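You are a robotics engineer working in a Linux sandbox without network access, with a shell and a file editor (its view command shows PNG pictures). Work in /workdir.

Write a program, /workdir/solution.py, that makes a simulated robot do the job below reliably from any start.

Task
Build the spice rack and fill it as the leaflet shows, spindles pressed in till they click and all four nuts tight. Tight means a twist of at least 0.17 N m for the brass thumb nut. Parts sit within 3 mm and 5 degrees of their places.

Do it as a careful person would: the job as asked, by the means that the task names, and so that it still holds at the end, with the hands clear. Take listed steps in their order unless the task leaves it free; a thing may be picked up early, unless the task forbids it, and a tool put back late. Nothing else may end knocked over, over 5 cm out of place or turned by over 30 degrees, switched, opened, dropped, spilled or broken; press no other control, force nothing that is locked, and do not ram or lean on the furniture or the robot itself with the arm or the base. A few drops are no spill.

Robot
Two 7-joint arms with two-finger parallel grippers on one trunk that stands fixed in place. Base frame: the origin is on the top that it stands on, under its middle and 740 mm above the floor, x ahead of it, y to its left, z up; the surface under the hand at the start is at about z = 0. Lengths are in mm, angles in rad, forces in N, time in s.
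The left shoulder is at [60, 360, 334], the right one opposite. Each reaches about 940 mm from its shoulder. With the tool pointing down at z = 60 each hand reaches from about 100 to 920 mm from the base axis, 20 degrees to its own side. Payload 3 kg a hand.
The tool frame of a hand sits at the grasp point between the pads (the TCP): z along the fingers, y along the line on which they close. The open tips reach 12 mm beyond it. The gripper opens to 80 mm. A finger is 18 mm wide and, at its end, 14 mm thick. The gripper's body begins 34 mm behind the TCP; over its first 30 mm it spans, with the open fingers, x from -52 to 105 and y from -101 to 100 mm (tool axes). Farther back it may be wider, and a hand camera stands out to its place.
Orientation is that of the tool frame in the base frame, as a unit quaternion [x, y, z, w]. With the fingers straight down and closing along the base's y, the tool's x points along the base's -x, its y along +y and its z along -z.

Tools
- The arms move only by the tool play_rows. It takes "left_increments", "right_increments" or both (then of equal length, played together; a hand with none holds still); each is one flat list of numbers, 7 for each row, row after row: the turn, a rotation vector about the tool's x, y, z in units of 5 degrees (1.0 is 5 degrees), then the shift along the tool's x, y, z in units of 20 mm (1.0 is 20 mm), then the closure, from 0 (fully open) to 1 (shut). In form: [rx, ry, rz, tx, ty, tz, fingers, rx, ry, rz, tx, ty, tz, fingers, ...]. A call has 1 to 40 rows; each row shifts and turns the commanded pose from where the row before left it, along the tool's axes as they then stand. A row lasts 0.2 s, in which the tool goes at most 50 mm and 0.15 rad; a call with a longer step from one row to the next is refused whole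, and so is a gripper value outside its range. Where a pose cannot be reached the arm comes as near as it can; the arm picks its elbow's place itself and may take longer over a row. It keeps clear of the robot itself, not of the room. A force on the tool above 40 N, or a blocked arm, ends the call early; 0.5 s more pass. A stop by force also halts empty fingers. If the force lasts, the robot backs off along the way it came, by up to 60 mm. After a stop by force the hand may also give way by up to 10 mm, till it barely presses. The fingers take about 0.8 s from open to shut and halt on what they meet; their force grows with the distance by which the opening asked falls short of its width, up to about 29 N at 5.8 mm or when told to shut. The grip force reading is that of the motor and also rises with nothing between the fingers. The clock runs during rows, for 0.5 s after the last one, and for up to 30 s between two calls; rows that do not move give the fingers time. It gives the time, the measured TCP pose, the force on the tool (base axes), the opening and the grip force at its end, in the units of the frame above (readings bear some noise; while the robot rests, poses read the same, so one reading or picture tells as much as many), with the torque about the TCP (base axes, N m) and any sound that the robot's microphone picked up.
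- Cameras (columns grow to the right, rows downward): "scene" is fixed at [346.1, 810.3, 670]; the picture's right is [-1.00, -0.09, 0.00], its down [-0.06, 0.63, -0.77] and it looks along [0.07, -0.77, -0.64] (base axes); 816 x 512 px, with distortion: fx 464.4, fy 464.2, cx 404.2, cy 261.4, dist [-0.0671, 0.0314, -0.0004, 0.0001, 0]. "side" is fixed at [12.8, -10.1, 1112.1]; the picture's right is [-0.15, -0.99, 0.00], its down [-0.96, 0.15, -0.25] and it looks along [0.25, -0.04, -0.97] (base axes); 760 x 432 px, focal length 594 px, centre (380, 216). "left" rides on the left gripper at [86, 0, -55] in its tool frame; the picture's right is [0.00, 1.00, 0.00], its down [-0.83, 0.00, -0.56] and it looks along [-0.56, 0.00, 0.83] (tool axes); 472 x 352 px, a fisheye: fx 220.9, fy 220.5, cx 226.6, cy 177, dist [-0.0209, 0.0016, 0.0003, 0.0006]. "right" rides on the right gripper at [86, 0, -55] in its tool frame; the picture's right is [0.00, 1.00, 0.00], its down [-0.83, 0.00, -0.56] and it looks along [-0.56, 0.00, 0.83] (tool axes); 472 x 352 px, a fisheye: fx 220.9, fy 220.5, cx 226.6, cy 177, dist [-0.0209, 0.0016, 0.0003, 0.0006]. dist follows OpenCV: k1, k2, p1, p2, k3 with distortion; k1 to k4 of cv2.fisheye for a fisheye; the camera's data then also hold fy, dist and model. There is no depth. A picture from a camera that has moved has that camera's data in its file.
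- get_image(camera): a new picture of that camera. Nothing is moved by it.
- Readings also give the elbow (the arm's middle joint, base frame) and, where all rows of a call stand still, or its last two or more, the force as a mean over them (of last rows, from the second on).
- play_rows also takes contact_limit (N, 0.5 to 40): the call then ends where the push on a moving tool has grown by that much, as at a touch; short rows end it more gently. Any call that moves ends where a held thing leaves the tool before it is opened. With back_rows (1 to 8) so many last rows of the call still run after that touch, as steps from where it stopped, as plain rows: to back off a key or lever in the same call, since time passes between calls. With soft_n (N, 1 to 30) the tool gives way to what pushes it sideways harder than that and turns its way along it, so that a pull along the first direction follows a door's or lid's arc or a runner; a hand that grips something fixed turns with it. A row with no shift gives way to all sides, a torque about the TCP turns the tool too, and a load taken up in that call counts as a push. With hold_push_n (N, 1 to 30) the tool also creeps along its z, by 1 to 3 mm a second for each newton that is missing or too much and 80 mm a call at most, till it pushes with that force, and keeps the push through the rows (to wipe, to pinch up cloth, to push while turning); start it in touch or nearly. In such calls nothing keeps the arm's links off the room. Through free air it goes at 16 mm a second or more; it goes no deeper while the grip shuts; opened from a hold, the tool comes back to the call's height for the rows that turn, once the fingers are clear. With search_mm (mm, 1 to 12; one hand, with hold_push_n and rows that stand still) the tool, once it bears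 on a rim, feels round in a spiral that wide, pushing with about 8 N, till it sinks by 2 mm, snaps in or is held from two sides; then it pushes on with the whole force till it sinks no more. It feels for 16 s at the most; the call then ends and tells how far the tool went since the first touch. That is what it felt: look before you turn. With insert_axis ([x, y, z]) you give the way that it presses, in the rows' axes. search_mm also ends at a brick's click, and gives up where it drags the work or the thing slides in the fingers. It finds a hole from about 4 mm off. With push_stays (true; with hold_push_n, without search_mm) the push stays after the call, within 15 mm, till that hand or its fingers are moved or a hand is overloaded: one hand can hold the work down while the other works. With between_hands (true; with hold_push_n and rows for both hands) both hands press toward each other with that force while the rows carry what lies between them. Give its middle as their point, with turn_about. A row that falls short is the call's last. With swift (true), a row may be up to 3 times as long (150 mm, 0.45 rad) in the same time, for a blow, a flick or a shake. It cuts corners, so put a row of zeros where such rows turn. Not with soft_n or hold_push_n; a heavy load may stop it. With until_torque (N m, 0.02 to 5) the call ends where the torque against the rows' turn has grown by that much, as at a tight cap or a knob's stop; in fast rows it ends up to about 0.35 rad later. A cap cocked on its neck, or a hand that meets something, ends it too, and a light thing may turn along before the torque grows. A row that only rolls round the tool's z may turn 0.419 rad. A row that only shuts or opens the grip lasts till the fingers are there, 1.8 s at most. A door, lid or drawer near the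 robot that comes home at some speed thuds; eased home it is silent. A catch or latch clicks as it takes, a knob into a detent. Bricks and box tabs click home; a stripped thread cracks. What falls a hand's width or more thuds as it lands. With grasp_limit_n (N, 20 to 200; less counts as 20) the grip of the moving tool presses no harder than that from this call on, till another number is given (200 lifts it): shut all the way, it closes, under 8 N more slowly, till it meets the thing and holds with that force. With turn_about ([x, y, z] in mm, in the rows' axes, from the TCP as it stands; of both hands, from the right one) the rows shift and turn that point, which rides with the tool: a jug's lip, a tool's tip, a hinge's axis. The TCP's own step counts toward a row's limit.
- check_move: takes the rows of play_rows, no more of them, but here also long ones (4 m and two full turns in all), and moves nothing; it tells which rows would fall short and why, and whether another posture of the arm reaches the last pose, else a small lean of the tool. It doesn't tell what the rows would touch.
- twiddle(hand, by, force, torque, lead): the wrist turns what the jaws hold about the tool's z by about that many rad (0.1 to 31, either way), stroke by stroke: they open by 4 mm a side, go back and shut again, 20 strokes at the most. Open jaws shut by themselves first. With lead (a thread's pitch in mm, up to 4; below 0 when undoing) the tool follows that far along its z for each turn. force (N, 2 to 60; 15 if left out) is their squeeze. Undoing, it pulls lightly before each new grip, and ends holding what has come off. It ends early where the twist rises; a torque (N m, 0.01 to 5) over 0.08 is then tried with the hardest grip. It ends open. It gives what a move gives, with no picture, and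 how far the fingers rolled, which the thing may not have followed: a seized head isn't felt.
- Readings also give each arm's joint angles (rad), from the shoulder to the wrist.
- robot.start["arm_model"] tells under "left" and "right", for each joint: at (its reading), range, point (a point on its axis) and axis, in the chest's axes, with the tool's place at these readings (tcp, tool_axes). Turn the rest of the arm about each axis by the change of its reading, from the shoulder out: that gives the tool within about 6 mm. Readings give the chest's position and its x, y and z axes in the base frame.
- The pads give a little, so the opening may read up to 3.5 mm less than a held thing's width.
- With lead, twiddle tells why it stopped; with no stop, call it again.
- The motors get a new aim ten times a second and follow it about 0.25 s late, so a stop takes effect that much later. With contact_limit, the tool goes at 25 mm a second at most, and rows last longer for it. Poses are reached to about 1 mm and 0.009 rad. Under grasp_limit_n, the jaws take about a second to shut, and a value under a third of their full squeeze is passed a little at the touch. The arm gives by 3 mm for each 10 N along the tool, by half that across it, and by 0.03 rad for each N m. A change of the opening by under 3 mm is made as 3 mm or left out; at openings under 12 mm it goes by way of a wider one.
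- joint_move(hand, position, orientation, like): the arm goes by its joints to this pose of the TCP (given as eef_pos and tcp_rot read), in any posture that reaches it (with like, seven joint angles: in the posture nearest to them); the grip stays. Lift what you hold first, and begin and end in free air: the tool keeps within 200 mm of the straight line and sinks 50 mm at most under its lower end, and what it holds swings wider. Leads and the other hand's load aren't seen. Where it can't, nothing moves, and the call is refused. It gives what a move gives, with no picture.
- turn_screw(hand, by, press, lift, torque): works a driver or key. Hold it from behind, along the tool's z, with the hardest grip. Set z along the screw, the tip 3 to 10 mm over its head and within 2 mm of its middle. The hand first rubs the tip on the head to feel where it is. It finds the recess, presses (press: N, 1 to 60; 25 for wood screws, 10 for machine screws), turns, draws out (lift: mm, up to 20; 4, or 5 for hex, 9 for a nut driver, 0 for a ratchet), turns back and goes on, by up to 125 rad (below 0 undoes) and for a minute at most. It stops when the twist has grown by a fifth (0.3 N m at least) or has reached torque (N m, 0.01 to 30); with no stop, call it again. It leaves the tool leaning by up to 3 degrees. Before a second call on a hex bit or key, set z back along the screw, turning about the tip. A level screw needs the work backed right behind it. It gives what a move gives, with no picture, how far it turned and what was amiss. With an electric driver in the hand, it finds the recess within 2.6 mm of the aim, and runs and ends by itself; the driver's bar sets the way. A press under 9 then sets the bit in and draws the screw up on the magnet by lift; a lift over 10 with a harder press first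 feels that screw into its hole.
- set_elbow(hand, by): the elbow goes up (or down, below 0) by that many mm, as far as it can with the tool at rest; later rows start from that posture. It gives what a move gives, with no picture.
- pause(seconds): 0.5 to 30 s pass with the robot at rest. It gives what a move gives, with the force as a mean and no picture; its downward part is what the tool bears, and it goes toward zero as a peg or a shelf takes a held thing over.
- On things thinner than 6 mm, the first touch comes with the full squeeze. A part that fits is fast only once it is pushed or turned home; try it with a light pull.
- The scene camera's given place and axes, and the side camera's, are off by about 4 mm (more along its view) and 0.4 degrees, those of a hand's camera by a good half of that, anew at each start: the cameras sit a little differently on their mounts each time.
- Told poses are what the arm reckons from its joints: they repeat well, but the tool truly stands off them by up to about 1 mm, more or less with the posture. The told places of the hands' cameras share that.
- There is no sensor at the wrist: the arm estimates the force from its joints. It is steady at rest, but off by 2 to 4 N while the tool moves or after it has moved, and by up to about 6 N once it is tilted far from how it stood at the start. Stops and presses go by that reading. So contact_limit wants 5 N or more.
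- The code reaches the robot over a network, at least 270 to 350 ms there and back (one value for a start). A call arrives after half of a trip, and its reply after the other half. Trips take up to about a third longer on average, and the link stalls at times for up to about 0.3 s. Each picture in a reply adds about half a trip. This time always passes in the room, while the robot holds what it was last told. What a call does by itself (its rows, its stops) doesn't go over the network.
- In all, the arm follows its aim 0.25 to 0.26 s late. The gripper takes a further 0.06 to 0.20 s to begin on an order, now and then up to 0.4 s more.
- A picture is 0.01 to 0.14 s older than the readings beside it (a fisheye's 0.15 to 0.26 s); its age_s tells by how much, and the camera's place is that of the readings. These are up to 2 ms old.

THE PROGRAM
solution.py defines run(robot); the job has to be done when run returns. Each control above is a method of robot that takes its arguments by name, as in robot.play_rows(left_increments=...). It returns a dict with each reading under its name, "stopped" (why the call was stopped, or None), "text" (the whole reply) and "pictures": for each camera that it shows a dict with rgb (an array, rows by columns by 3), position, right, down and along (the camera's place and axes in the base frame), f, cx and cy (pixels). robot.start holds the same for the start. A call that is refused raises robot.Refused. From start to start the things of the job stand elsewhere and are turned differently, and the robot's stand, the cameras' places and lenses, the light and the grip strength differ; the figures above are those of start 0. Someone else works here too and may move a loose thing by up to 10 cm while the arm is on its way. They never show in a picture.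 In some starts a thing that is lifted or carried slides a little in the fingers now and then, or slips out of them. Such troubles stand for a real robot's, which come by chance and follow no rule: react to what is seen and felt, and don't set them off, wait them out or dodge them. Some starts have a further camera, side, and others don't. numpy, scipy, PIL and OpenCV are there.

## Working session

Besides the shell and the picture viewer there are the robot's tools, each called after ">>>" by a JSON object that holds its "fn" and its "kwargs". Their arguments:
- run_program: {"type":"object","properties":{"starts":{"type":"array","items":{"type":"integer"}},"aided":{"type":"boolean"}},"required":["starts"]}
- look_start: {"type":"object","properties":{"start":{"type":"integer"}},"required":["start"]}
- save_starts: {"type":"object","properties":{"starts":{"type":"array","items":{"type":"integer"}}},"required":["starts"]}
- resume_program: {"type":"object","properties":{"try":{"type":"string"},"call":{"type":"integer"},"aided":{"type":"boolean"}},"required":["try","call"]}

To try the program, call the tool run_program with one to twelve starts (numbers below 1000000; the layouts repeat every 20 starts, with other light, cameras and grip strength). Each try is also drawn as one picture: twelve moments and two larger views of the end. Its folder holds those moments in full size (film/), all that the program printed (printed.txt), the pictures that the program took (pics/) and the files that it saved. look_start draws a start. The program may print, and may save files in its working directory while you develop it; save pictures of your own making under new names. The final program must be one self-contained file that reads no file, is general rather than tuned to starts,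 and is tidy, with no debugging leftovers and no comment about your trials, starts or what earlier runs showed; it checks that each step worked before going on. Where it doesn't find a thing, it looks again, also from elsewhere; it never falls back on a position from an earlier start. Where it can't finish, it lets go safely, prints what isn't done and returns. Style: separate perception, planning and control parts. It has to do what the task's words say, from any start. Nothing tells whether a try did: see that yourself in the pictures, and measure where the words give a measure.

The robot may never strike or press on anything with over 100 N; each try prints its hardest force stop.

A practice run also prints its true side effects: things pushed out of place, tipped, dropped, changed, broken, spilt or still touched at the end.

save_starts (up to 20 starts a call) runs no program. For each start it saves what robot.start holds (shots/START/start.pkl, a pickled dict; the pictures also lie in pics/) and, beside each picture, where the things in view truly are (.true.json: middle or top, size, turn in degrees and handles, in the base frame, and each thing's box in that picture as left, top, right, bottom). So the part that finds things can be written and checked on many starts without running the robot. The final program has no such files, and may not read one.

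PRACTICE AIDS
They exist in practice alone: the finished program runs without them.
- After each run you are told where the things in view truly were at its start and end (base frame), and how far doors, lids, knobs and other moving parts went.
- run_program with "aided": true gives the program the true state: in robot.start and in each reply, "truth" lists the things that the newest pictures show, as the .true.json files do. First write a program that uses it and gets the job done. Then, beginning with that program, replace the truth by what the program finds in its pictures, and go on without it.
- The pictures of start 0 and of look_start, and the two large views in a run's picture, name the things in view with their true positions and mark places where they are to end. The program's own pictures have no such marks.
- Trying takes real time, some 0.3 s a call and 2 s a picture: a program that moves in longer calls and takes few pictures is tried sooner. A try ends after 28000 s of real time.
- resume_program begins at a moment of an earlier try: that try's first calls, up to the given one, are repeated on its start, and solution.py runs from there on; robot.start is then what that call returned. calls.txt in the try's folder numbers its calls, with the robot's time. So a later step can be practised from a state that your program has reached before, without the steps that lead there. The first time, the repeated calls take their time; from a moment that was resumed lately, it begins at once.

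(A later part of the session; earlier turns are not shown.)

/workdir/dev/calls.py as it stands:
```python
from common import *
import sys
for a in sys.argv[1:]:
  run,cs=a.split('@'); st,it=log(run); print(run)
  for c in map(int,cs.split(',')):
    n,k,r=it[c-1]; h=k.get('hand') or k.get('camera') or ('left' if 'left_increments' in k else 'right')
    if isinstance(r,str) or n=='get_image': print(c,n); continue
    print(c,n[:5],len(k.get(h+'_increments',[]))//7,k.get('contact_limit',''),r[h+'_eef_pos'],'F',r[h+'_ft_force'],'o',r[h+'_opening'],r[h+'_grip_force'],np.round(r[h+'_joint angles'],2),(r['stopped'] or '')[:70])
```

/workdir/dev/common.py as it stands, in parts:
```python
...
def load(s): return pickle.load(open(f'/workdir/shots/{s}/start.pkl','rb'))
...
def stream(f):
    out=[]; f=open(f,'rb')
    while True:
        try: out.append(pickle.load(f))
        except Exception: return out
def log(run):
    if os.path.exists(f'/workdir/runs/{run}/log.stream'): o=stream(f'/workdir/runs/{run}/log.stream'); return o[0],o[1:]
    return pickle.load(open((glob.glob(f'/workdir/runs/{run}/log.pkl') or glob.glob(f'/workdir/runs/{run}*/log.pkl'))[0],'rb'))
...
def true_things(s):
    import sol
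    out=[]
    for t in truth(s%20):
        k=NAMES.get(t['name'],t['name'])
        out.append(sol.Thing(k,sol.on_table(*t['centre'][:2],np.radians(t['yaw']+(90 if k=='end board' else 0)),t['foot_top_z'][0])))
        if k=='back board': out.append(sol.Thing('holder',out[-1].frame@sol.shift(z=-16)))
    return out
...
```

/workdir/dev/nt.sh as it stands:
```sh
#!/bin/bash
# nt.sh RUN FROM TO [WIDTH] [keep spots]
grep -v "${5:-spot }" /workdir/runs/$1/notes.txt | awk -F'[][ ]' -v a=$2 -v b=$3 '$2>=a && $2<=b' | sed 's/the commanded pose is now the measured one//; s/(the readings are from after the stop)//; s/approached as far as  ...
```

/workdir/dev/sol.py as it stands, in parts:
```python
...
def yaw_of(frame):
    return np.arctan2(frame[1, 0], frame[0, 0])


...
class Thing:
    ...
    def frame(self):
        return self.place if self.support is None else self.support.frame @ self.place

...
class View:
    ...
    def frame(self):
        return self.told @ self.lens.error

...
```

View /workdir/runs/022_start24/film.png

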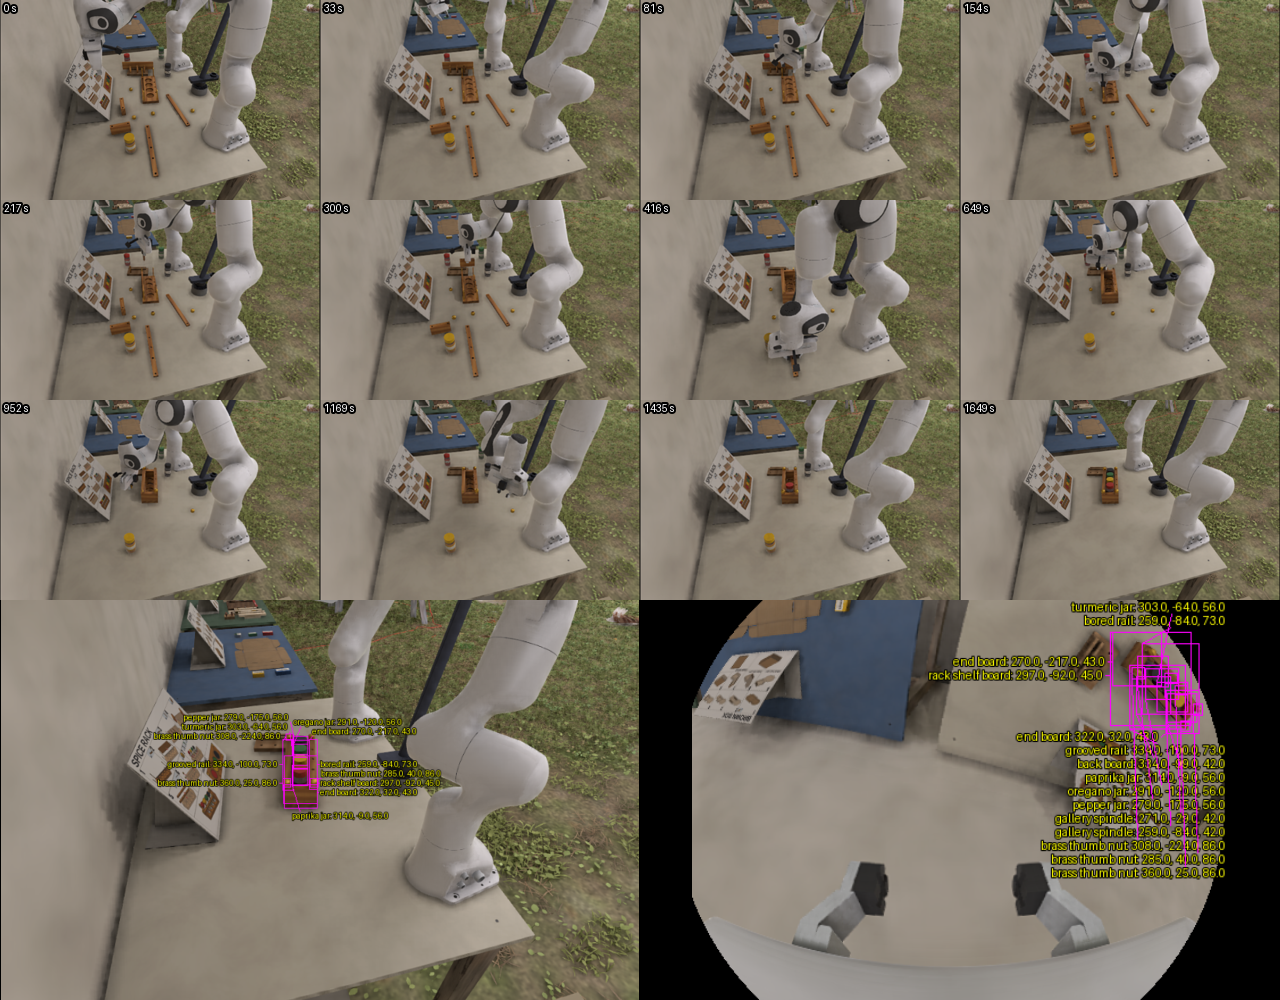

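```bash
cd /workdir && dev/nt.sh 022_start24 0 460 150 | head -150
```

```text
[26 36s] leaflet 0.83 ('red', 'yellow', 'green', 'black')
[36 62s] TRUE shelf [-0.3 0.7 0.5] tilt 0 yaw 0.7
[36 62s] calibrated right [-1.2 1.1 -0.6 -0.2 0.4 0.3 -0.5] 1.00
[48 88s] TRUE shelf [-0.6 0.2 0.5] tilt 0 yaw 0.5
[48 88s] calibrated left [-0.6 -0.5 4.9 -0.6 0. 0.1 -0.4] 0.99
[48 88s] groove -0.79 holes [-0.02 0.64]
[48 88s] hardship 0.8
[48 88s] back board by left cost 0.1 tilt 0.0 x -28
[54 130s] TRUE back board [-0.2 0.6 0. ] tilt 0 yaw -0.6
[54 130s] board [-0.4 0.8 0.3] 0.85
[57 137s] grip 8.6 miss [ 0.1 -0.4 -0.4]
[64 148s] TRUE held back board [ 0.4 -0.2 -0.3] tilt 0 yaw -0.3
[64 148s] load [ 0.6 0.2 1.8 -0.9]  0.53>0.98 n57
[64 148s] TRUE shelf [-0.1 0.3 0.5] tilt 0 yaw 0.3
[66 154s] down [0. 0.1 0.2]
[68 157s] spindle by left cost 0.1 tilt 0.0 x 0
[77 173s] grip 12.8 miss [ 0.3 -0.2 0.5]
[84 184s] TRUE held spindle [-0.2 -0.6 -0.2] tilt 0
[84 184s] load [ 3.1 0.3 1.1 -8. ]  0.79>0.92 n134
[84 184s] TRUE shelf [0.2 0.2 0.5] tilt 0 yaw 0.2
[86 191s] down [-0.2 -0.3 1.3]
[87 192s] play_rows: heard: snap
[87 192s] pushed 0.1
[89 195s] spindle by left cost 0.1 tilt 0.0 x 0
[97 211s] grip 12.8 miss [ 0.3 -0.4 0.2]
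[105 223s] TRUE held spindle [-0.9 -0.6 -0.2] tilt 1
[105 223s] load [ 2.7 -0. 0.4 -6.9]  0.86>0.87 n143
[105 223s] TRUE shelf [0.8 0.7 0.5] tilt 0 yaw 0.4
[107 230s] down [-0.5 0.1 1.5]
[108 232s] play_rows: heard: snap
[108 232s] pushed 0.2
[110 235s] spindle by left cost 0.1 tilt 0.0 x 0
[118 249s] grip 12.8 miss [-0.3 0.2 0.3]
[126 261s] TRUE held spindle [ 0.3 -0.5 1.6] tilt 0
[126 261s] load [ 3.3 0.3 1.5 -7.2]  0.66>0.88 n131
[126 261s] TRUE shelf [0.7 1.2 0.5] tilt 0 yaw 0.4
[128 267s] down [ 0.7 -0.1 1.4]
[129 269s] play_rows: heard: snap
[129 269s] pushed 0.2
[131 272s] end board by left cost 0.1 tilt 0.0 x 0
[136 279s] TRUE end board [-0.1 0.1 0. ] tilt 0 yaw 0.4
[139 285s] grip 21.8 miss [ 0.5 0.2 -0.1]
[147 297s] TRUE held end board [ 0.1 -0. 0.1] tilt 0 yaw 0.3
[147 297s] load [-0.5 0.4 0.8 -1.6]  0.57>0.77 n226
[147 297s] TRUE shelf [1. 0.1 0.5] tilt 0 yaw 0.2
[149 306s] down [-0.2 0. -0.1]
[151 309s] end board by right cost 0.6 tilt 0.0 x -16
[160 325s] TRUE end board [ 0.3 -1.2 0. ] tilt 0 yaw 0.4
[163 331s] grip 21.8 miss [-0.2 -0.9 -0.3]
[171 345s] TRUE held end board [ 0.8 0.3 -0.9] tilt 0 yaw -0.5
[171 345s] load [-0.2 -0.4 2.1 -0.9]  0.90>0.97 n180
[171 345s] TRUE shelf [ 0.4 -0.6 0.5] tilt 0 yaw 0.4
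[173 354s] down [-0.4 -0. -0.3]
[175 357s] grooved rail by right cost 1.2 tilt 0.0 x 0
[181 367s] TRUE grooved rail [ 0.6 -0.5 0. ] tilt 0 yaw -0.1
[184 372s] grip 19.2 miss [ 0.1 -0.3 -0.2]
[192 385s] TRUE held grooved rail [-0.2 0.1 -0.2] tilt 0 yaw 0.4
[192 385s] load [ 0.1 -0.4 1.6 -0.5]  0.80>1.00 n33
[192 385s] TRUE shelf [ 0.9 -0.3 0.5] tilt 0 yaw 0.5
[194 393s] down [ 0.7 -0. -0.5]
[196 396s] bored rail by left cost 0.9 tilt 0.0 x -50
[205 412s] TRUE bored rail [0.9 0.1 0. ] tilt 0 yaw -0.6
[208 418s] grip 19.5 miss [-0.3 0.4 0.2]
[216 432s] TRUE held bored rail [-0.4 -0.2 4.8] tilt 4 yaw 0.2
[216 432s] load [-0.3 0.4 1.6 7.3]  0.73>1.00 n101
[216 432s] TRUE shelf [0.2 0.1 0.5] tilt 0 yaw -0.2
[218 439s] down [-0.1 0.6 0.6]
[220 442s] nut by left cost 0.1 tilt 0.0 x 0
[227 454s] TRUE nut [0.5 0.3 0.5] tilt 0
[230 459s] grip 19.8 miss [0. 0.4 0.1]
[238 472s] TRUE held nut [ 0.1 0.3 -0.4] tilt 0
[238 472s] load [ 1. 0.2 2.1 -0.8]  0.19>0.96 n23
[238 472s] TRUE shelf [-0.5 0.1 0.5] tilt 0 yaw 0.3
[238 472s] SETBACK the black jar has been moved
[244 484s] TRUE held nut [-0.3 0.7 0.4] tilt 0
[244 484s] load [-4.1 0.3 4.6 0.8]  0.16>1.00 n33
[244 484s] TRUE shelf [0.9 0.2 0.5] tilt 0 yaw 0.1
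[246 490s] down [ 0.2 -0.2 5.9]
[248 552s] twiddle: rolled: 16.005 | strokes: 7
[248 552s] nut 16.0 [-0.7 1.4 -2.8]
[250 613s] twiddle: rolled: 16.005 | strokes: 7
[250 613s] nut 32.0 [ 0.8 1.4 -4.8]
[252 649s] twiddle: rolled: 5.655 | strokes: 5 | stopped: torque
[252 649s] nut 37.7 [ 0.7 0. -6. ]
[253 661s] twiddle: rolled: 0.035 | strokes: 2 | stopped: torque
[254 662s] nut by right cost 0.1 tilt 0.0 x 0
[263 679s] TRUE nut [ 1.2 -1.6 0.5] tilt 0
[266 685s] grip 20.5 miss [ 0.5 -0.3 0.1]
[274 697s] TRUE held nut [-0.6 0.1 0.2] tilt 0
[274 697s] load [-4.5 -0.3 5. -2.6]  0.44>1.00 n47
[274 697s] TRUE shelf [1.1 0.5 0.5] tilt 0 yaw -0.4
[276 703s] down [ 0.8 0.1 10.3]
[277 721s] play_rows: the right tool went since the first touch: [-0.7, 0.0, -1.2]
[277 721s] felt [ 0.6 -0.6 4.1]
[279 774s] twiddle: rolled: 16.005 | strokes: 6
[279 774s] nut 16.0 [ 0.7 -0.7 -2.9]
[281 836s] twiddle: rolled: 13.16 | strokes: 7
[281 836s] nut 29.2 [-0.7 -0.6 -5.7]
[283 880s] twiddle: rolled: 8.587 | strokes: 5 | stopped: torque
[283 880s] nut 37.8 [-1.2 -0.4 -5.6]
[284 904s] twiddle: rolled: 1.501 | strokes: 3
[285 926s] twiddle: rolled: 1.501 | strokes: 2
[285 926s] SETBACK the nut did not come tight
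[286 928s] nut by left cost 1.1 tilt 0.0 x 0
[298 951s] grip 21.1 miss [ 0. -0.1 -0.1]
[306 962s] load [-4.4 0.3 4.8 0.5]  0.38>1.00 n27
[306 962s] TRUE shelf [0.2 0. 0.5] tilt 0 yaw -0.5
[308 969s] down [0.1 0.3 9.7]
[309 987s] play_rows: the left tool went since the first touch: [1.7, 1.3, -5.4]
[309 987s] felt [-1.8 1.2 3.9]
[311 1049s] twiddle: rolled: 16.005 | strokes: 7
[311 1049s] nut 16.0 [-1.7 2.1 -1.4]
[313 1110s] twiddle: rolled: 16.005 | strokes: 7
[313 1110s] nut 32.0 [ 1.3 2.9 -2.5]
[315 1146s] twiddle: rolled: 5.829 | strokes: 5 | stopped: torque
[315 1146s] nut 37.8 [ 0.2 0.2 -2.9]
[316 1158s] twiddle: rolled: 0.035 | strokes: 2 | stopped: torque
[317 1159s] nut by left cost 2.2 tilt 0.0 x 0
[325 1175s] TRUE nut [0.4 1.1 0.5] tilt 0
[328 1179s] grip 21.1 miss [-0.1 -0.3 0.3]
[337 1194s] TRUE held nut [-0.9 -0.2 -0.3] tilt 0
[337 1194s] load [-4.9 0.3 4.5 0.9]  0.58>1.00 n32
[337 1194s] TRUE shelf [ 1.2 -0.2 0.5] tilt 0 yaw 0.3
[339 1202s] down [-0.4 0.2 5.8]
[341 1264s] twiddle: rolled: 16.005 | strokes: 7
[341 1264s] nut 16.0 [-0.7 1. -3.5]
[343 1326s] twiddle: rolled: 16.005 | strokes: 7
[343 1326s] nut 32.0 [ 0.4 2.5 -5.1]
[345 1362s] twiddle: rolled: 6.004 | strokes: 5 | stopped: torque
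[345 1362s] nut 38.0 [ 1.3 1.2 -5.3]
[346 1374s] twiddle: rolled: 0.017 | strokes: 2 | stopped: torque
[347 1375s] red jar by right cost 0.4 tilt 0.0 x 0
[356 1390s] TRUE red jar [-0.1 0.2 0. ] tilt 0
[356 1390s] SETBACK the black jar has been moved
[356 1390s] red jar by right cost 0.3 tilt 0.0 x 0
[360 1398s] TRUE red jar [-0. 0.2 0. ] tilt 0
[363 1404s] grip 43.2 miss [0.8 0.5 0.1]
[371 1418s] TRUE held red jar [-0.2 0.7 0.1] tilt 0
[371 1418s] load [ 0.2 -0.1 1.5 -1. ]  0.00>0.71 n24
[371 1418s] TRUE shelf [ 0.4 -0.3 0.5] tilt 0 yaw 0.8
[373 1426s] down [ 0.1 -0.7 0.4]
[375 1429s] yellow jar by left cost 0.4 tilt 0.0 x 0
[384 1445s] TRUE yellow jar [ 0.4 -0. 0. ] tilt 0
[387 1450s] grip 43.5 miss [ 0.1 -0. 0.5]
[396 1466s] TRUE held yellow jar [-0.6 -1.1 -0.2] tilt 0
[396 1466s] load [ 0.1 0. 1.2 -1.5]  0.04>1.00 n26
[396 1466s] TRUE shelf [1. 0.2 0.5] tilt 0 yaw 0.1
[398 1472s] down [0.4 0.6 4.5]
[399 1490s] play_rows: the left tool went since the first touch: [-0.5, -0.2, -0.8]
[399 1490s] felt [ 1.6 -0.3 -1.1]
```

```bash
cd /workdir && for r in runs/020_start25 runs/022_*; do grep -H -B3 "slipped" $r/notes.txt | grep -v spot | cut -c6-200; done | sed 's/notes.txt//' | head -40; echo; cat > dev/stat.py <<'E'
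import sys,re,glob,collections
C=collections.defaultdict(list)
for pat in sys.argv[1:]:
  for f in sorted(glob.glob(f'/workdir/runs/{pat}*/notes.txt')):
    kind=None
    for l in open(f):
        m=re.match(r'\[\d+ \d+s\] ([a-z ]+) by (left|right)',l)
        if m: kind=m[1] if 'jar' not in m[1] else 'jar'; kind=None if ' to [' in l else kind
        m=re.search(r'(down|felt) \[ *(\S+) +(\S+) +(\S+?) *\]',l)
        if m and kind: C[kind].append(('' if m[1]=='down' else '>')+'%.0f'%float(m[4]))
    for k in C: C[k].append('|')
for k,v in C.items(): print(k,' '.join(v).replace(' >','>'))
E
python3 dev/stat.py 020 022
```

```text
020_start25/-[210 420s]   grip 21.6 miss [ 0.1 -0.1 -0. ]
020_start25/-[212 424s]     play_rows: heard: thud | stopped in row 5 (left hand): the held thing left the tool; the commanded pose is now the measured one
020_start25/:[212 424s] SETBACK the end board slipped out of the jaws
022_start29/-[177 451s] SETBACK the spindle did not go in
022_start29/-[181 461s]     joint_move: heard: thud | stopped (right hand): the held thing left the tool; the commanded pose is now the measured one
022_start29/-[181 461s] SETBACK the right arm was stopped on its way: stopped (right hand): the held thing left the tool; the commanded pose is now the measured one
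022_start29/:[181 461s] SETBACK the spindle slipped out of the jaws
022_start32/-[357 1046s]   TRUE nut [-0.5  0.3  0.5] tilt 0
022_start32/-[360 1051s]   grip 20.4 miss [-0.3 -0.   0.2]
022_start32/-[362 1054s]     play_rows: stopped in row 1 (left hand): the held thing left the tool; the commanded pose is now the measured one
022_start32/:[362 1054s] SETBACK the nut slipped out of the jaws

022_start32/-[401 1123s]   TRUE nut [-0.4  1.2  0.5] tilt 0
022_start32/-[404 1128s]   grip 20.0 miss [0.4 0.1 0.2]
022_start32/-[405 1130s]     play_rows: stopped in row 4 (left hand): the held thing left the tool; the commanded pose is now the measured one
022_start32/:[406 1131s] SETBACK the nut slipped out of the jaws

back board 1 | 6>5 5>4 4>4 4>3 3>2 | | 6>6 6>5 5>5 5>5 5>4 4>4 4>4 | 6>5 5>4 4>4 4>3 3>3 | 0 | 4>-0 | | 2 | 6>5 5>4 4>3 3>2 | 0 | 6>5 5>3 3>2 | 0 |
spindle 0 0 1 | 7>2 5 0 -4 -3 -4 -4 | | | 4 3 0 -4 -3 -4 -4 | 1 2 1 | 1 1 1 | | 1 1 1 | 4 6>-4 | 1 2 1 | 4 4 -4 -4 -4 -4 -4 | 1 1 1 |
end board -0 8>6 -0 -0 | | | | | -0 -0 | 0 69>-0 | | 0 | | 0 69>-0 | | 58>-1 0 |
grooved rail 0 | | | | | -0 | -0 | | | | -0 | | 1 |
bored rail 0 | | | | | 1 | 0 | | | | -0 | | 0 |
nut 6 8 10>5 10>5 | | | | | 6 10>4 10>4 6 | | | | | 6 6 6 6 | | 6 6 10>6 |
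jar 0 0 | | | | | 0 4>-1 5>-0 5>0 | | | | | -0 -0 0 5>-1 | | |
```

```bash
cd /workdir && grep -n "out of reach\|as far as\|fell short\|short" runs/022_*/notes.txt | sed 's/runs.022_//; s/notes.txt//' | cut -c1-260 | awk -F: '{c[$1]++; if (c[$1]<=2) print}' | head -20
```

```text
start21/:69:[113 249s]     play_rows: right hand out of reach, approached as far as the arm can: row 1 (row 1: joint 4 at its end (1 is at the shoulder); short by 9.0 mm and 0.0 rad)
start21/:77:[123 266s]     play_rows: right hand out of reach, approached as far as the arm can: row 1 (row 1: joint 4 at its end (1 is at the shoulder); short by 9.0 mm and 0.0 rad)
start27/:38:[59 146s]     play_rows: left hand out of reach, approached as far as the arm can: row 7 (row 7: the arm would meet the robot's body; short by 11.0 mm and 0.035 rad)
start27/:39:[59 146s] SETBACK the left arm was stopped on its way: out of reach
start28/:105:[172 372s]     play_rows: right hand out of reach, approached as far as the arm can: row 10 (row 10: the arm would meet the robot's body; short by 14.0 mm and 0.07 rad)
start28/:106:[172 372s] SETBACK the right arm was stopped on its way: out of reach
start30/:178:[358 732s]     play_rows: right hand out of reach, approached as far as the arm can: row 30 (row 30: the arm would meet the robot's body; short by 10.0 mm and 0.052 rad)
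start30/:179:[358 732s] SETBACK the right arm was stopped on its way: out of reach
start32/:233:[477 1458s]     play_rows: left hand out of reach, approached as far as the arm can: row 14 (row 14: the arm would meet the robot's body; short by 10.0 mm and 0.035 rad)
start32/:234:[477 1458s] SETBACK the left arm was stopped on its way: out of reach
```

```bash
cd /workdir && dev/nt.sh 022_start32 345 480 170 | head -70; dev/nt.sh 020_start25 200 250 170 | head -30
```

```text
[345 1024s] twiddle: rolled: 0.035 | strokes: 2 | stopped: torque
[346 1025s] nut by left cost 2.0 tilt 0.0 x 0
[357 1046s] TRUE nut [-0.5 0.3 0.5] tilt 0
[360 1051s] grip 20.4 miss [-0.3 -0. 0.2]
[362 1054s] play_rows: stopped in row 1 (left hand): the held thing left the tool; 
[362 1054s] SETBACK the nut slipped out of the jaws
[391 1102s] nut by left cost 2.0 tilt 0.0 x 0
[401 1123s] TRUE nut [-0.4 1.2 0.5] tilt 0
[404 1128s] grip 20.0 miss [0.4 0.1 0.2]
[405 1130s] play_rows: stopped in row 4 (left hand): the held thing left the tool; 
[406 1131s] SETBACK the nut slipped out of the jaws
[435 1179s] nut by left cost 2.0 tilt 0.0 x 0
[445 1200s] TRUE nut [-1.2 0.2 0.5] tilt 0
[448 1205s] grip 20.0 miss [-0.1 0.5 0. ]
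[451 1208s] REFUSED joint_move it found no way there; nothing moved
[453 1212s] REFUSED joint_move it found no way there; nothing moved
[459 1225s] TRUE held nut [-0.3 -0.2 0.2] tilt 0
[459 1225s] load [-5.2 0.4 5.4 -0.7]  0.54>1.00 n43
[459 1225s] TRUE shelf [-0.1 1.1 0.5] tilt 0 yaw -0.5
[461 1232s] down [-0.5 -0.2 10.1]
[462 1250s] play_rows: the left tool went since the first touch: [0.7, 1.1, -4.3]
[462 1250s] felt [-1.3 0.9 5.6]
[464 1305s] twiddle: rolled: 16.005 | strokes: 6
[464 1305s] nut 16.0 [-1.7 2. -3.1]
[466 1366s] twiddle: rolled: 16.005 | strokes: 6
[466 1366s] nut 32.0 [ 0.1 3.2 -4.8]
[468 1401s] twiddle: rolled: 5.864 | strokes: 4 | stopped: torque
[468 1401s] nut 37.9 [ 0.8 1.9 -4.3]
[469 1418s] twiddle: rolled: 1.501 | strokes: 3
[470 1439s] twiddle: rolled: 0.663 | strokes: 2 | stopped: torque
[471 1440s] nut by left cost 4.6 tilt 0.2 x 0 to [440. -20.]
[476 1455s] REFUSED joint_move it found no way there; nothing moved
[477 1458s] play_rows: left hand out of reach, : row 14 (row 14: the arm would meet the robot's body; short by 10.0 mm and 0.035 rad)
[477 1458s] SETBACK the left arm was stopped on its way: out of reach
[478 1460s] play_rows: left hand out of reach, : row 4 (row 4: joint 5 at its end ; short by 12.0 mm and 0.0 rad)
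[478 1460s] nut by left cost 4.7 tilt 0.2 x 0 to [440. -20.]
[478 1460s] SETBACK the left arm finds no way
[478 1460s] nut by left cost 4.7 tilt 0.2 x 0 to [440. -20.]
[478 1460s] SETBACK the left arm finds no way
[478 1460s] nut by left cost 4.7 tilt 0.2 x 0 to [440. -20.]
[478 1460s] SETBACK the left arm finds no way
[478 1460s] nut by left cost 4.7 tilt 0.2 x 0 to [440. -20.]
[478 1460s] SETBACK the left arm finds no way
[478 1460s] nut by left cost 4.7 tilt 0.2 x 0 to [440. -20.]
[478 1460s] SETBACK the left arm finds no way
[478 1460s] nut by left cost 4.7 tilt 0.2 x 0 to [440. -20.]
[478 1460s] SETBACK the left arm finds no way
[210 420s] grip 21.6 miss [ 0.1 -0.1 -0. ]
[212 424s] play_rows: heard: thud | stopped in row 5 (left hand): the held thing left the tool; 
[212 424s] SETBACK the end board slipped out of the jaws
[236 460s] end board by left cost 1.1 tilt 0.0 x 0
[248 484s] grip 21.6 miss [-0.2 -0.5 0.2]
```

```bash
cd /workdir/dev && python3 calls.py 022_start32@359,360,361,362,403,404,405,406 020_start25@209,210,211,212 022_start21@108,109,110,111,112,113,114,115
```

```text
022_start32
359 play_ 3 12 [281.7, 343.8, 14.0] F [0.9, 1.2, 0.3] o 39.2 0.1 [-0.13  0.35 -0.07  2.77 -2.35 -0.03 -0.47] 
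360 play_ 1  [281.8, 343.8, 14.2] F [0.9, 1.3, 0.5] o 20.4 32.1 [-0.13  0.35 -0.07  2.77 -2.35 -0.03 -0.47] 
361 play_ 4  [282.1, 343.9, 34.8] F [0.6, 0.7, -1.1] o 20.4 32.4 [ 0.12  0.28 -0.33  2.8  -2.28 -0.12 -0.52] 
362 play_ 1  [281.8, 343.4, 50.4] F [0.1, 0.6, 0.3] o 0.0 23.7 [ 0.41  0.25 -0.6   2.81 -2.32 -0.19 -0.46] stopped in row 1 (left hand): the held thing left the tool; the comman
403 play_ 3 12 [281.2, 342.8, 14.5] F [1.0, 0.9, 0.4] o 39.2 0.0 [-0.16  0.34 -0.06  2.78 -2.3  -0.03 -0.53] 
404 play_ 1  [281.0, 342.7, 14.2] F [1.1, 0.8, 0.3] o 20.0 31.7 [-0.16  0.34 -0.05  2.78 -2.3  -0.02 -0.52] 
405 play_ 4  [281.5, 343.0, 33.9] F [0.4, 0.5, 0.5] o 0.0 25.0 [ 0.11  0.27 -0.33  2.82 -2.21 -0.11 -0.62] stopped in row 4 (left hand): the held thing left the tool; the comman
406 play_ 1  [281.5, 342.9, 50.5] F [0.7, 1.0, 0.6] o 0.0 24.5 [ 0.46  0.24 -0.66  2.83 -2.24 -0.19 -0.56] 
020_start25
209 play_ 3 12 [201.0, 61.8, 43.9] F [0.0, 2.3, 1.2] o 39.6 0.0 [ 1.12  0.18  0.    2.91 -0.    0.05 -0.97] 
210 play_ 1  [201.0, 61.8, 44.0] F [0.0, 2.2, 1.3] o 21.6 43.3 [ 1.12  0.18  0.    2.91 -0.    0.05 -0.97] 
211 play_ 4  [201.1, 61.9, 63.6] F [-0.7, 1.1, -2.4] o 21.6 42.9 [ 1.12  0.09  0.01  2.92 -0.    0.12 -0.97] 
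212 play_ 5  [200.7, 62.1, 151.9] F [0.6, 1.6, -1.7] o 0.0 33.7 [ 1.11 -0.29  0.02  2.95  0.02  0.48 -0.99] stopped in row 5 (left hand): the held thing left the tool; the comman
022_start21
108 joint 0  [283.8, -458.6, 158.1] F [1.4, -1.8, 1.4] o 26.9 0.0 [-1.19 -0.18  0.37  2.84 -2.45 -0.46 -0.19] 
109 get_image
110 joint 0  [283.6, -458.6, 158.2] F [1.1, -1.2, 1.8] o 26.9 0.1 [-1.21 -0.18  0.39  2.84 -2.46 -0.47 -1.76] 
111 get_image
112 play_ 3  [282.8, -457.3, 91.5] F [0.2, -0.8, -0.6] o 26.9 0.1 [-1.24  0.02  0.25  3.02 -1.74 -0.23 -2.7 ] 
113 play_ 3 12 [283.1, -457.6, 92.2] F [0.7, -0.6, -0.5] o 26.9 0.2 [-1.24  0.02  0.25  3.02 -1.74 -0.23 -2.71] 
114 play_ 1  [283.1, -457.6, 92.2] F [0.7, -0.7, -0.6] o 0.0 33.1 [-1.24  0.02  0.25  3.02 -1.74 -0.23 -2.71] 
115 play_ 1  [283.1, -457.6, 92.2] F [0.6, -0.6, -0.5] o 30.0 0.0 [-1.24  0.02  0.25  3.02 -1.74 -0.23 -2.71] 
```

```bash
cd /workdir && dev/nt.sh 022_start28 48 180 170 | head -60; dev/nt.sh 020_start25 160 200 170 | head -30
```

```text
[56 141s] TRUE back board [-0.3 0.3 0. ] tilt 0 yaw 0.1
[56 141s] board [ 0.3 -0.1 0. ] 1.00
[59 148s] grip 8.7 miss [-0.5 0.2 0. ]
[67 161s] TRUE held back board [0.5 0.6 0.4] tilt 0 yaw -0.4
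[67 161s] load [-0. -0.4 2. -0.5]  0.22>1.00 n37
[67 161s] TRUE shelf [0.3 0.1 0.5] tilt 0 yaw -0.4
[69 166s] down [ 0.1 -0.7 1.9]
[71 170s] spindle by right cost 0.4 tilt 0.0 x 0
[79 185s] grip 12.6 miss [-0.3 0.3 0.4]
[87 197s] TRUE held spindle [-0.8 0.4 -0.2] tilt 1
[87 197s] load [ 1.1 0. 0.2 -4.3]  0.86>0.93 n126
[87 197s] TRUE shelf [ 0. -0.2 0.5] tilt 0 yaw -0.5
[89 204s] down [-0.4 -0.3 1.3]
[90 206s] play_rows: heard: snap
[90 206s] pushed -0.1
[92 209s] spindle by right cost 1.1 tilt 0.2 x 0
[101 226s] grip 12.9 miss [ 0.2 0. -0.2]
[109 239s] TRUE held spindle [-0.1 -0. 0. ] tilt 0
[109 239s] load [ 1.7 -0.4 1.3 -8.9]  0.63>0.92 n97
[109 239s] TRUE shelf [0.7 0.2 0.5] tilt 0 yaw 0.1
[111 245s] down [-0.3 0.2 1.2]
[112 247s] play_rows: heard: snap
[112 247s] pushed -0.2
[114 250s] spindle by right cost 1.5 tilt 0.5 x 0
[122 267s] grip 12.6 miss [ 0.4 -0. 0.4]
[130 279s] TRUE held spindle [-0.3 0.2 -0.2] tilt 0
[130 279s] load [-0.6 -0.2 0.2 0.2]  1.00>1.00 n14
[130 279s] TRUE shelf [0.4 0.3 0.5] tilt 0 yaw -0.3
[132 286s] down [0.3 0.2 1.2]
[133 288s] play_rows: heard: snap
[133 288s] pushed 0.2
[135 291s] end board by left cost 1.2 tilt 0.0 x 0
[144 310s] TRUE end board [ 0.5 -0. 0. ] tilt 0 yaw -0.3
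[147 316s] grip 21.6 miss [-0.1 -0.6 0.7]
[155 329s] TRUE held end board [-0.7 -0.9 0. ] tilt 1 yaw 0.4
[155 329s] load [-1.1 0.2 0.7 -0.4]  0.94>0.96 n184
[155 329s] TRUE shelf [1.1 0.3 0.5] tilt 0 yaw -0.5
[157 338s] down [0.1 0.2 0.1]
[159 341s] end board by right cost 4.8 tilt 0.1 x 0
[171 368s] REFUSED joint_move it found no way there; nothing moved
[172 372s] play_rows: right hand out of reach, : row 10 (row 10: the arm would meet the robot's body; short by 14.0 mm and 0.07 rad)
[172 372s] SETBACK the right arm was stopped on its way: out of reach
[173 373s] end board by right cost 4.9 tilt 0.1 x 0
[161 314s] end board by right cost 2.8 tilt 0.1 x 0
[170 330s] grip 21.4 miss [-0.5 0.1 0.3]
[174 337s] REFUSED joint_move it found no way there; nothing moved
[180 349s] load [-1.2 0.5 0.3 0.6]  0.55>0.99 n147
[182 356s] play_rows: right hand out of reach, : row 17 (row 17: joint 1, 7 at its end ; short by 6.0 mm and 0.0 rad)
[182 356s] down [ 0.3 -0.6 7.7]
[183 369s] play_rows: right hand out of reach, : row 2 (row 2: joint 1, 7 at its end ; short by 0.0 mm and 0.0 rad)
[184 370s] play_rows: right hand out of reach, : row 1 (row 1: joint 1, 7 at its end ; short by 4.0 mm and 0.0 rad)
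[184 370s] felt [ 0.2 -0.5 6. ]
[185 372s] SETBACK the end board did not go in
[186 372s] REFUSED joint_move it found no way there; nothing moved
[187 378s] SETBACK the right arm was stopped on its way: None
[188 378s] REFUSED joint_move it found no way there; nothing moved
[194 391s] load [-1. 0.6 0.3 1. ]  0.44>1.00 n338
[196 395s] down [ 0.3 0.3 -0.4]
[198 399s] end board by left cost 0.8 tilt 0.0 x 0
```

```bash
cd /workdir/dev && python3 calls.py 020_start25@179,181,182,183,184 022_start32@477,478; python3 -c "
from common import *
st=load(0)
for h in ('left','right'): print(st['arm_model'][h]['range'])
import sol
for run in ['020_start25']+['022_start%d'%i for i in (20,21,22,23,24,26,27,28,29,30,31,32)]:
    st,it=log(run); last=dict(st); out=[]
    for i,(n,k,r) in enumerate(it):
        if isinstance(r,str): continue
        if n=='play_rows':
            h='left' if 'left_increments' in k else 'right'
            a,b=np.array(last[h+'_joint angles']),np.array(r[h+'_joint angles'])
            if abs(b-a)[[0,2,4]].max()>0.25 and len(k[h+'_increments'])<=70 and np.linalg.norm(np.array(last[h+'_eef_pos'])[:2]-r[h+'_eef_pos'][:2])<8 and i>5: out.append((i+1,a.round(1),(b-a).round(1)))
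        last.update(r)
    for o in out[:3]: print(run,*o)
"
```

```text
020_start25
179 joint 0  [306.9, -302.1, 152.4] F [0.1, 0.4, 0.1] o 21.4 43.3 [ 1.56 -0.3  -1.07  2.78  2.45 -0.5   1.08] 
181 play_ 1  [307.4, -299.8, 147.5] F [-0.3, -1.0, 0.5] o 21.6 42.3 [ 1.59 -0.27 -1.1   2.77  2.46 -0.48  1.07] 
182 play_ 18 8 [307.4, -299.2, 70.1] F [1.9, -1.3, -0.9] o 21.6 42.5 [ 2.88 -0.11 -2.25  2.96  1.68 -0.14  2.04] 
183 play_ 2  [307.7, -299.3, 68.4] F [1.7, 0.1, -0.2] o 21.6 42.8 [ 2.88 -0.12 -2.26  2.96  1.67 -0.15  2.04] 
184 play_ 3 8 [307.7, -299.3, 68.4] F [1.6, 0.2, 0.0] o 21.6 43.4 [ 2.88 -0.12 -2.26  2.96  1.67 -0.15  2.04] 
022_start32
477 play_ 15  [94.6, 217.0, 66.5] F [0.7, -1.0, 0.5] o 39.2 0.0 [ 1.7   0.21 -0.02  2.85  2.8  -0.29  1.22] 
478 play_ 4  [94.7, 217.2, 112.6] F [1.5, 0.2, 0.5] o 39.2 0.0 [ 1.39  0.02  0.24  2.88  2.88 -0.45  1.09] 
[[-2.86234, 2.86234], [-1.72788, 1.72788], [-2.86234, 2.86234], [0.10472, 3.03687], [-2.86234, 2.86234], [-0.57596, 3.12414], [-3.64774, 2.07694]]
[[-2.86234, 2.86234], [-1.72788, 1.72788], [-2.86234, 2.86234], [0.10472, 3.03687], [-2.86234, 2.86234], [-0.57596, 3.12414], [-3.64774, 2.07694]]
020_start25 71 [ 0.7  0.1  0.1  2.9 -0.5  0.4 -0.3] [ 0.1 -0.4  0.   0.   0.3  0.3 -0.2]
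020_start25 185 [ 2.9 -0.1 -2.3  3.   1.7 -0.2  2. ] [-1.3 -0.2  1.2 -0.2  0.7 -0.4 -0.9]
020_start25 302 [ 2.5  0.3 -1.6  2.8  0.6  0.5  1.8] [-0.4  0.   0.5 -0.   0.2 -0.1 -0.2]
022_start20 110 [ 1.6  0.1 -0.5  2.5  0.1  0.6  0.5] [ 0.   0.2  0.  -0.   0.3 -0.2 -0.2]
022_start20 114 [ 1.5  0.3 -0.4  2.5  0.4  0.4  0.2] [ 0.1 -0.3 -0.2  0.  -0.3  0.2  0.2]
022_start20 121 [ 0.4  0.1  0.6  2.5 -0.1  0.6  0.6] [ 0.   0.2 -0.1 -0.  -0.4 -0.2  0.3]
022_start21 112 [-1.2 -0.2  0.4  2.8 -2.5 -0.5 -1.8] [-0.   0.2 -0.1  0.2  0.7  0.2 -0.9]
022_start21 116 [-1.2  0.   0.2  3.  -1.7 -0.2 -2.7] [ 0.1 -0.1  0.  -0.1 -0.6 -0.1  0.7]
022_start21 122 [-1.2 -0.2  0.4  2.8 -2.4 -0.5 -1.8] [-0.   0.2 -0.2  0.2  0.7  0.2 -1. ]
022_start22 141 [ 0.5  0.4  0.5  2.3 -0.5  0.5  0.3] [-0.1 -0.2  0.2  0.   0.3  0.2 -0.2]
022_start22 152 [-0.   0.7  1.   2.3 -1.   0.7  0.7] [-0.2 -0.2  0.3  0.   0.2  0.1 -0.2]
022_start23 56 [ 0.2 -0.3  0.   3.  -0.2  0.5 -1. ] [-0.1  0.4 -0.  -0.1 -0.5 -0.3  0.4]
022_start23 60 [ 0.1  0.2 -0.   2.9 -0.8  0.2 -0.6] [ 0.  -0.4  0.1  0.1  0.5  0.3 -0.4]
022_start23 138 [-1.2  0.8  1.   2.2 -0.7  0.8 -1.7] [-0.2 -0.1  0.3  0.   0.2  0.1 -0.1]
022_start24 327 [ 1.3  0.2  0.3  2.8  2.5 -0.1  1.2] [ 0.3  0.1 -0.3 -0.  -0.   0.1  0.1]
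022_start24 330 [ 1.4  0.3  0.2  2.8  2.4 -0.1  1.3] [-0.3 -0.   0.3  0.  -0.  -0.1 -0. ]
022_start26 197 [ 0.4  0.1  1.   2.5  0.   0.7 -2.6] [ 0.2  0.3 -0.3 -0.  -0.4 -0.2  0.3]
022_start26 201 [ 0.6  0.4  0.7  2.5 -0.5  0.5 -2.2] [-0.3 -0.3  0.3  0.   0.4  0.2 -0.3]
022_start26 227 [ 1.1  0.2 -0.9  2.9 -2.4 -0.3 -0.3] [-0.4  0.   0.3  0.1  0.3  0.1 -0.4]
022_start27 67 [ 0.   0.3  1.   2.8  2.5 -0.3 -0.2] [-0.8  0.   0.8 -0.   0.2 -0.2 -0.2]
022_start28 173 [ 1.2  0.3 -1.6  2.9 -2.3 -0.3  0.6] [ 0.3  0.1 -0.3 -0.  -0.1 -0.1  0.1]
022_start28 194 [-0.3  0.1 -0.3  2.9 -2.6 -0.3 -2.5] [ 0.1 -0.1  0.  -0.  -0.3 -0.1  0.4]
022_start28 201 [ 1.2  0.3 -1.5  2.9 -2.4 -0.3 -2.3] [ 0.4  0.1 -0.4 -0.  -0.1 -0.1  0.1]
022_start30 371 [-1.  -0.2  1.3  2.9 -2.5 -0.4 -3.4] [-0.3  0.   0.3  0.   0.   0.1 -0. ]
022_start30 374 [-1.3 -0.2  1.6  2.9 -2.5 -0.3 -3.4] [ 0.3 -0.  -0.3 -0.  -0.1 -0.1  0.1]
022_start30 444 [ 0.6  0.1  0.9  2.6  0.2  0.6 -2.2] [ 0.2  0.3 -0.2 -0.  -0.3 -0.2  0.2]
022_start31 108 [-0.7 -0.2  0.7  2.8  0.2  0.5 -0.7] [-0.   0.3 -0.1 -0.  -0.6 -0.3  0.4]
022_start31 112 [-0.6  0.2  0.5  2.7 -0.4  0.2 -0.2] [-0.1 -0.4  0.2  0.   0.7  0.3 -0.5]
022_start31 154 [-1.5  0.3  1.5  2.6 -0.5  0.6 -3.3] [ 0.5  0.1 -0.6 -0.  -0.3 -0.1  0.2]
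022_start32 165 [ 1.   0.2 -0.2  2.7  0.5  0.5 -2.8] [-0.  -0.3 -0.   0.  -0.3  0.2  0.2]
022_start32 225 [-2.2  0.7  1.6  2.8 -1.2  0.8 -3. ] [ 0.4  0.  -0.5 -0.1 -0.3 -0.1  0.2]
022_start32 229 [-1.8  0.7  1.1  2.7 -1.5  0.6 -2.8] [-0.4 -0.1  0.5  0.1  0.3  0.1 -0.2]
```

```bash
cd /workdir/dev && python3 -c "
from common import *
import re,collections
C=collections.Counter(); K=collections.Counter()
for run in ['020_start25']+['022_start%d'%i for i in (20,21,22,23,24,26,27,28,29,30,31,32)]:
    st,it=log(run)
    for n,k,r in it:
        if isinstance(r,str): C[(n,'REF',r[:90])]+=1; continue
        for key in r:
            if not key.startswith(('left_','right_')): K[(n,key)]+=1
        if r.get('stopped'): C[(n,tuple(x for x in k if 'increments' not in x and x not in('hand','like','position','orientation')),re.sub(r'left|right|\d+','#',r['stopped'])[:230])]+=1
for c,v in C.items(): print(v,c)
print([k for k in K if k[0] in ('play_rows','twiddle')])
"; grep -h "groove " ../runs/022*/notes.txt | cut -d' ' -f3- | tr '\n' ';'
```

```text
160 ('play_rows', ('contact_limit',), "stopped in row # (# hand): the force on the tool changed by as much as was asked; the commanded pose now lies on the row's line, as far along as the tool got")
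1 ('play_rows', ('contact_limit',), 'stopped in row # (# hand): the force on the tool passed its limit at # N (the readings are from after the stop); the commanded pose is now the measured one')
30 ('joint_move', 'REF', 'it found no way there; nothing moved')
3 ('play_rows', (), 'stopped in row # (# hand): the held thing # the tool; the commanded pose is now the measured one')
14 ('twiddle', ('by', 'torque', 'lead'), 'the twist at the wrist rose to the torque asked for')
12 ('twiddle', ('by', 'torque'), 'the twist at the wrist rose to the torque asked for')
4 ('play_rows', ('hold_push_n', 'search_mm', 'insert_axis'), 'stopped in row # (# hand): it sank and bears again, or is held from two sides; the commanded pose is now the measured one')
1 ('joint_move', (), "stopped (# hand): the arm was blocked (arm near the robot's body); the commanded pose is now the measured one")
1 ('joint_move', (), 'stopped (# hand): the force on the tool passed its limit at # N (the readings are from after the stop); the commanded pose is now the measured one')
1 ('joint_move', (), 'stopped (# hand): the held thing # the tool; the commanded pose is now the measured one')
1 ('twiddle', ('by', 'torque', 'lead'), 'the wrist has no room to roll')
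[('play_rows', 'stopped'), ('play_rows', 'text'), ('play_rows', 'time'), ('play_rows', "left joints allow a turn about the tool's z of"), ('play_rows', 'chest position'), ('play_rows', 'chest axes'), ('play_rows', 'truth'), ('play_rows', "right joints allow a turn about the tool's z of"), ('play_rows', 'stopped in row 5 (right hand)'), ('play_rows', 'heard'), ('play_rows', 'stopped in row 6 (right hand)'), ('play_rows', 'stopped in row 6 (left hand)'), ('play_rows', 'stopped in row 7 (left hand)'), ('play_rows', 'stops so far'), ('play_rows', 'stopped in row 18 (right hand)'), ('play_rows', 'right hand out of reach, approached as far as the arm can'), ('play_rows', 'stopped in row 4 (right hand)'), ('play_rows', 'stopped in row 5 (left hand)'), ('play_rows', 'stopped in row 18 (left hand)'), ('play_rows', 'stopped in row 8 (left hand)'), ('play_rows', 'stopped in row 8 (right hand)'), ('twiddle', 'stopped'), ('twiddle', 'text'), ('twiddle', 'time'), ('twiddle', 'chest position'), ('twiddle', 'chest axes'), ('twiddle', 'stops so far'), ('twiddle', 'fingers rolled'), ('twiddle', 'strokes'), ('twiddle', 'truth'), ('play_rows', 'the left tool went since the first touch'), ('play_rows', 'left hand out of reach, approached as far as the arm can'), ('play_rows', 'stopped in row 3 (left hand)'), ('play_rows', 'stopped in row 2 (left hand)'), ('play_rows', 'stopped in row 9 (left hand)'), ('play_rows', 'stopped in row 7 (right hand)'), ('play_rows', 'the right tool went since the first touch'), ('play_rows', 'stopped in row 2 (right hand)'), ('play_rows', 'stopped in row 3 (right hand)'), ('play_rows', 'stopped in row 9 (right hand)'), ('play_rows', 'stopped in row 21 (left hand)'), ('play_rows', 'stopped in row 21 (right hand)'), ('play_rows', 'stopped in row 11 (right hand)'),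 ('play_rows', 'stopped in row 11 (left hand)'), ('play_rows', 'stopped in row 1 (left hand)'), ('play_rows', 'stopped in row 4 (left hand)')]
groove 0.69 holes [-0.02  0.52];groove 0.75 holes [-0.01  0.75];groove -0.69 holes [-0.02  0.85];groove -0.76 holes [-0.02  0.66];groove -0.79 holes [-0.02  0.64];groove -0.78 holes [-0.    0.71];groove -0.76 holes [-0.01  0.64];groove -0.78 holes [0.01 0.62];groove 0.74 holes [0.01 0.67];groove -0.81 holes [-0.03  0.41];groove 0.75 holes [-0.04  0.66];groove 0.71 holes [-0.03  0.7 ];
```

```bash
cd /workdir/dev && cat > lay2.py <<'E'
from common import *
import sol,sys
LF=json.load(open('leaflets.json')); NUT=json.load(open('nuts.json'))
for run in sys.argv[1:]:
    n=int(run.split('start')[1])%20
    recs=[r for r in stream(f'/workdir/runs/{run}/states.stream') if r[1]=='stock']
    rec=[r for r in recs if not any(t[3] for t in r[4])]
    if not rec: print(run,'none'); continue
    T=true_things(n)
    for k,p,s,m,f in rec[0][4]:
        if k=='leaflet': LF[str(n)]=[round(p[0,3]),round(p[1,3]),round(float(sol.yaw_of(p)),2)]
        if k=='nut' and min(np.linalg.norm(t.frame[:2,3]-p[:2,3]) for t in T if t.kind=='nut')>15: NUT[str(n)]=[round(p[0,3]),round(p[1,3])]
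json.dump(LF,open('leaflets.json','w')); json.dump(NUT,open('nuts.json','w')); print(LF); print(NUT)
E
python3 lay2.py 020_start25 022_start{20,21,22,23,24,26,27,28,29,30,31,32}
```

```text
{'0': [521, 29, -1.64], '1': [426, -193, -1.68], '2': [569, 119, -1.61], '4': [545, -81, -1.68], '5': [559, -207, -1.54], '6': [498, 194, -1.63], '7': [547, 54, -1.62], '8': [559, -295, -1.55], '9': [497, -258, -1.56], '11': [493, 107, -1.62], '12': [555, 44, -1.62], '15': [562.0527043789939, 143.4734318514851, -1.4959364790841299], '18': [503.7206691947087, 165.75041235424516, -1.5430256902014756], '19': [562.4646822593796, 201.0250790301279, -1.5152978215491797], '3': [548, -25, -1.68], '10': [577, -159, -1.57]}
{'1': [423, 74], '4': [420, -119], '5': [427, -167], '6': [245, 343], '7': [304, 340], '8': [521, -154], '9': [325, -38], '12': [447, 230], '0': [328, 168], '2': [471, 435], '3': [365, -191], '10': [94, 63], '11': [354, 238]}
```

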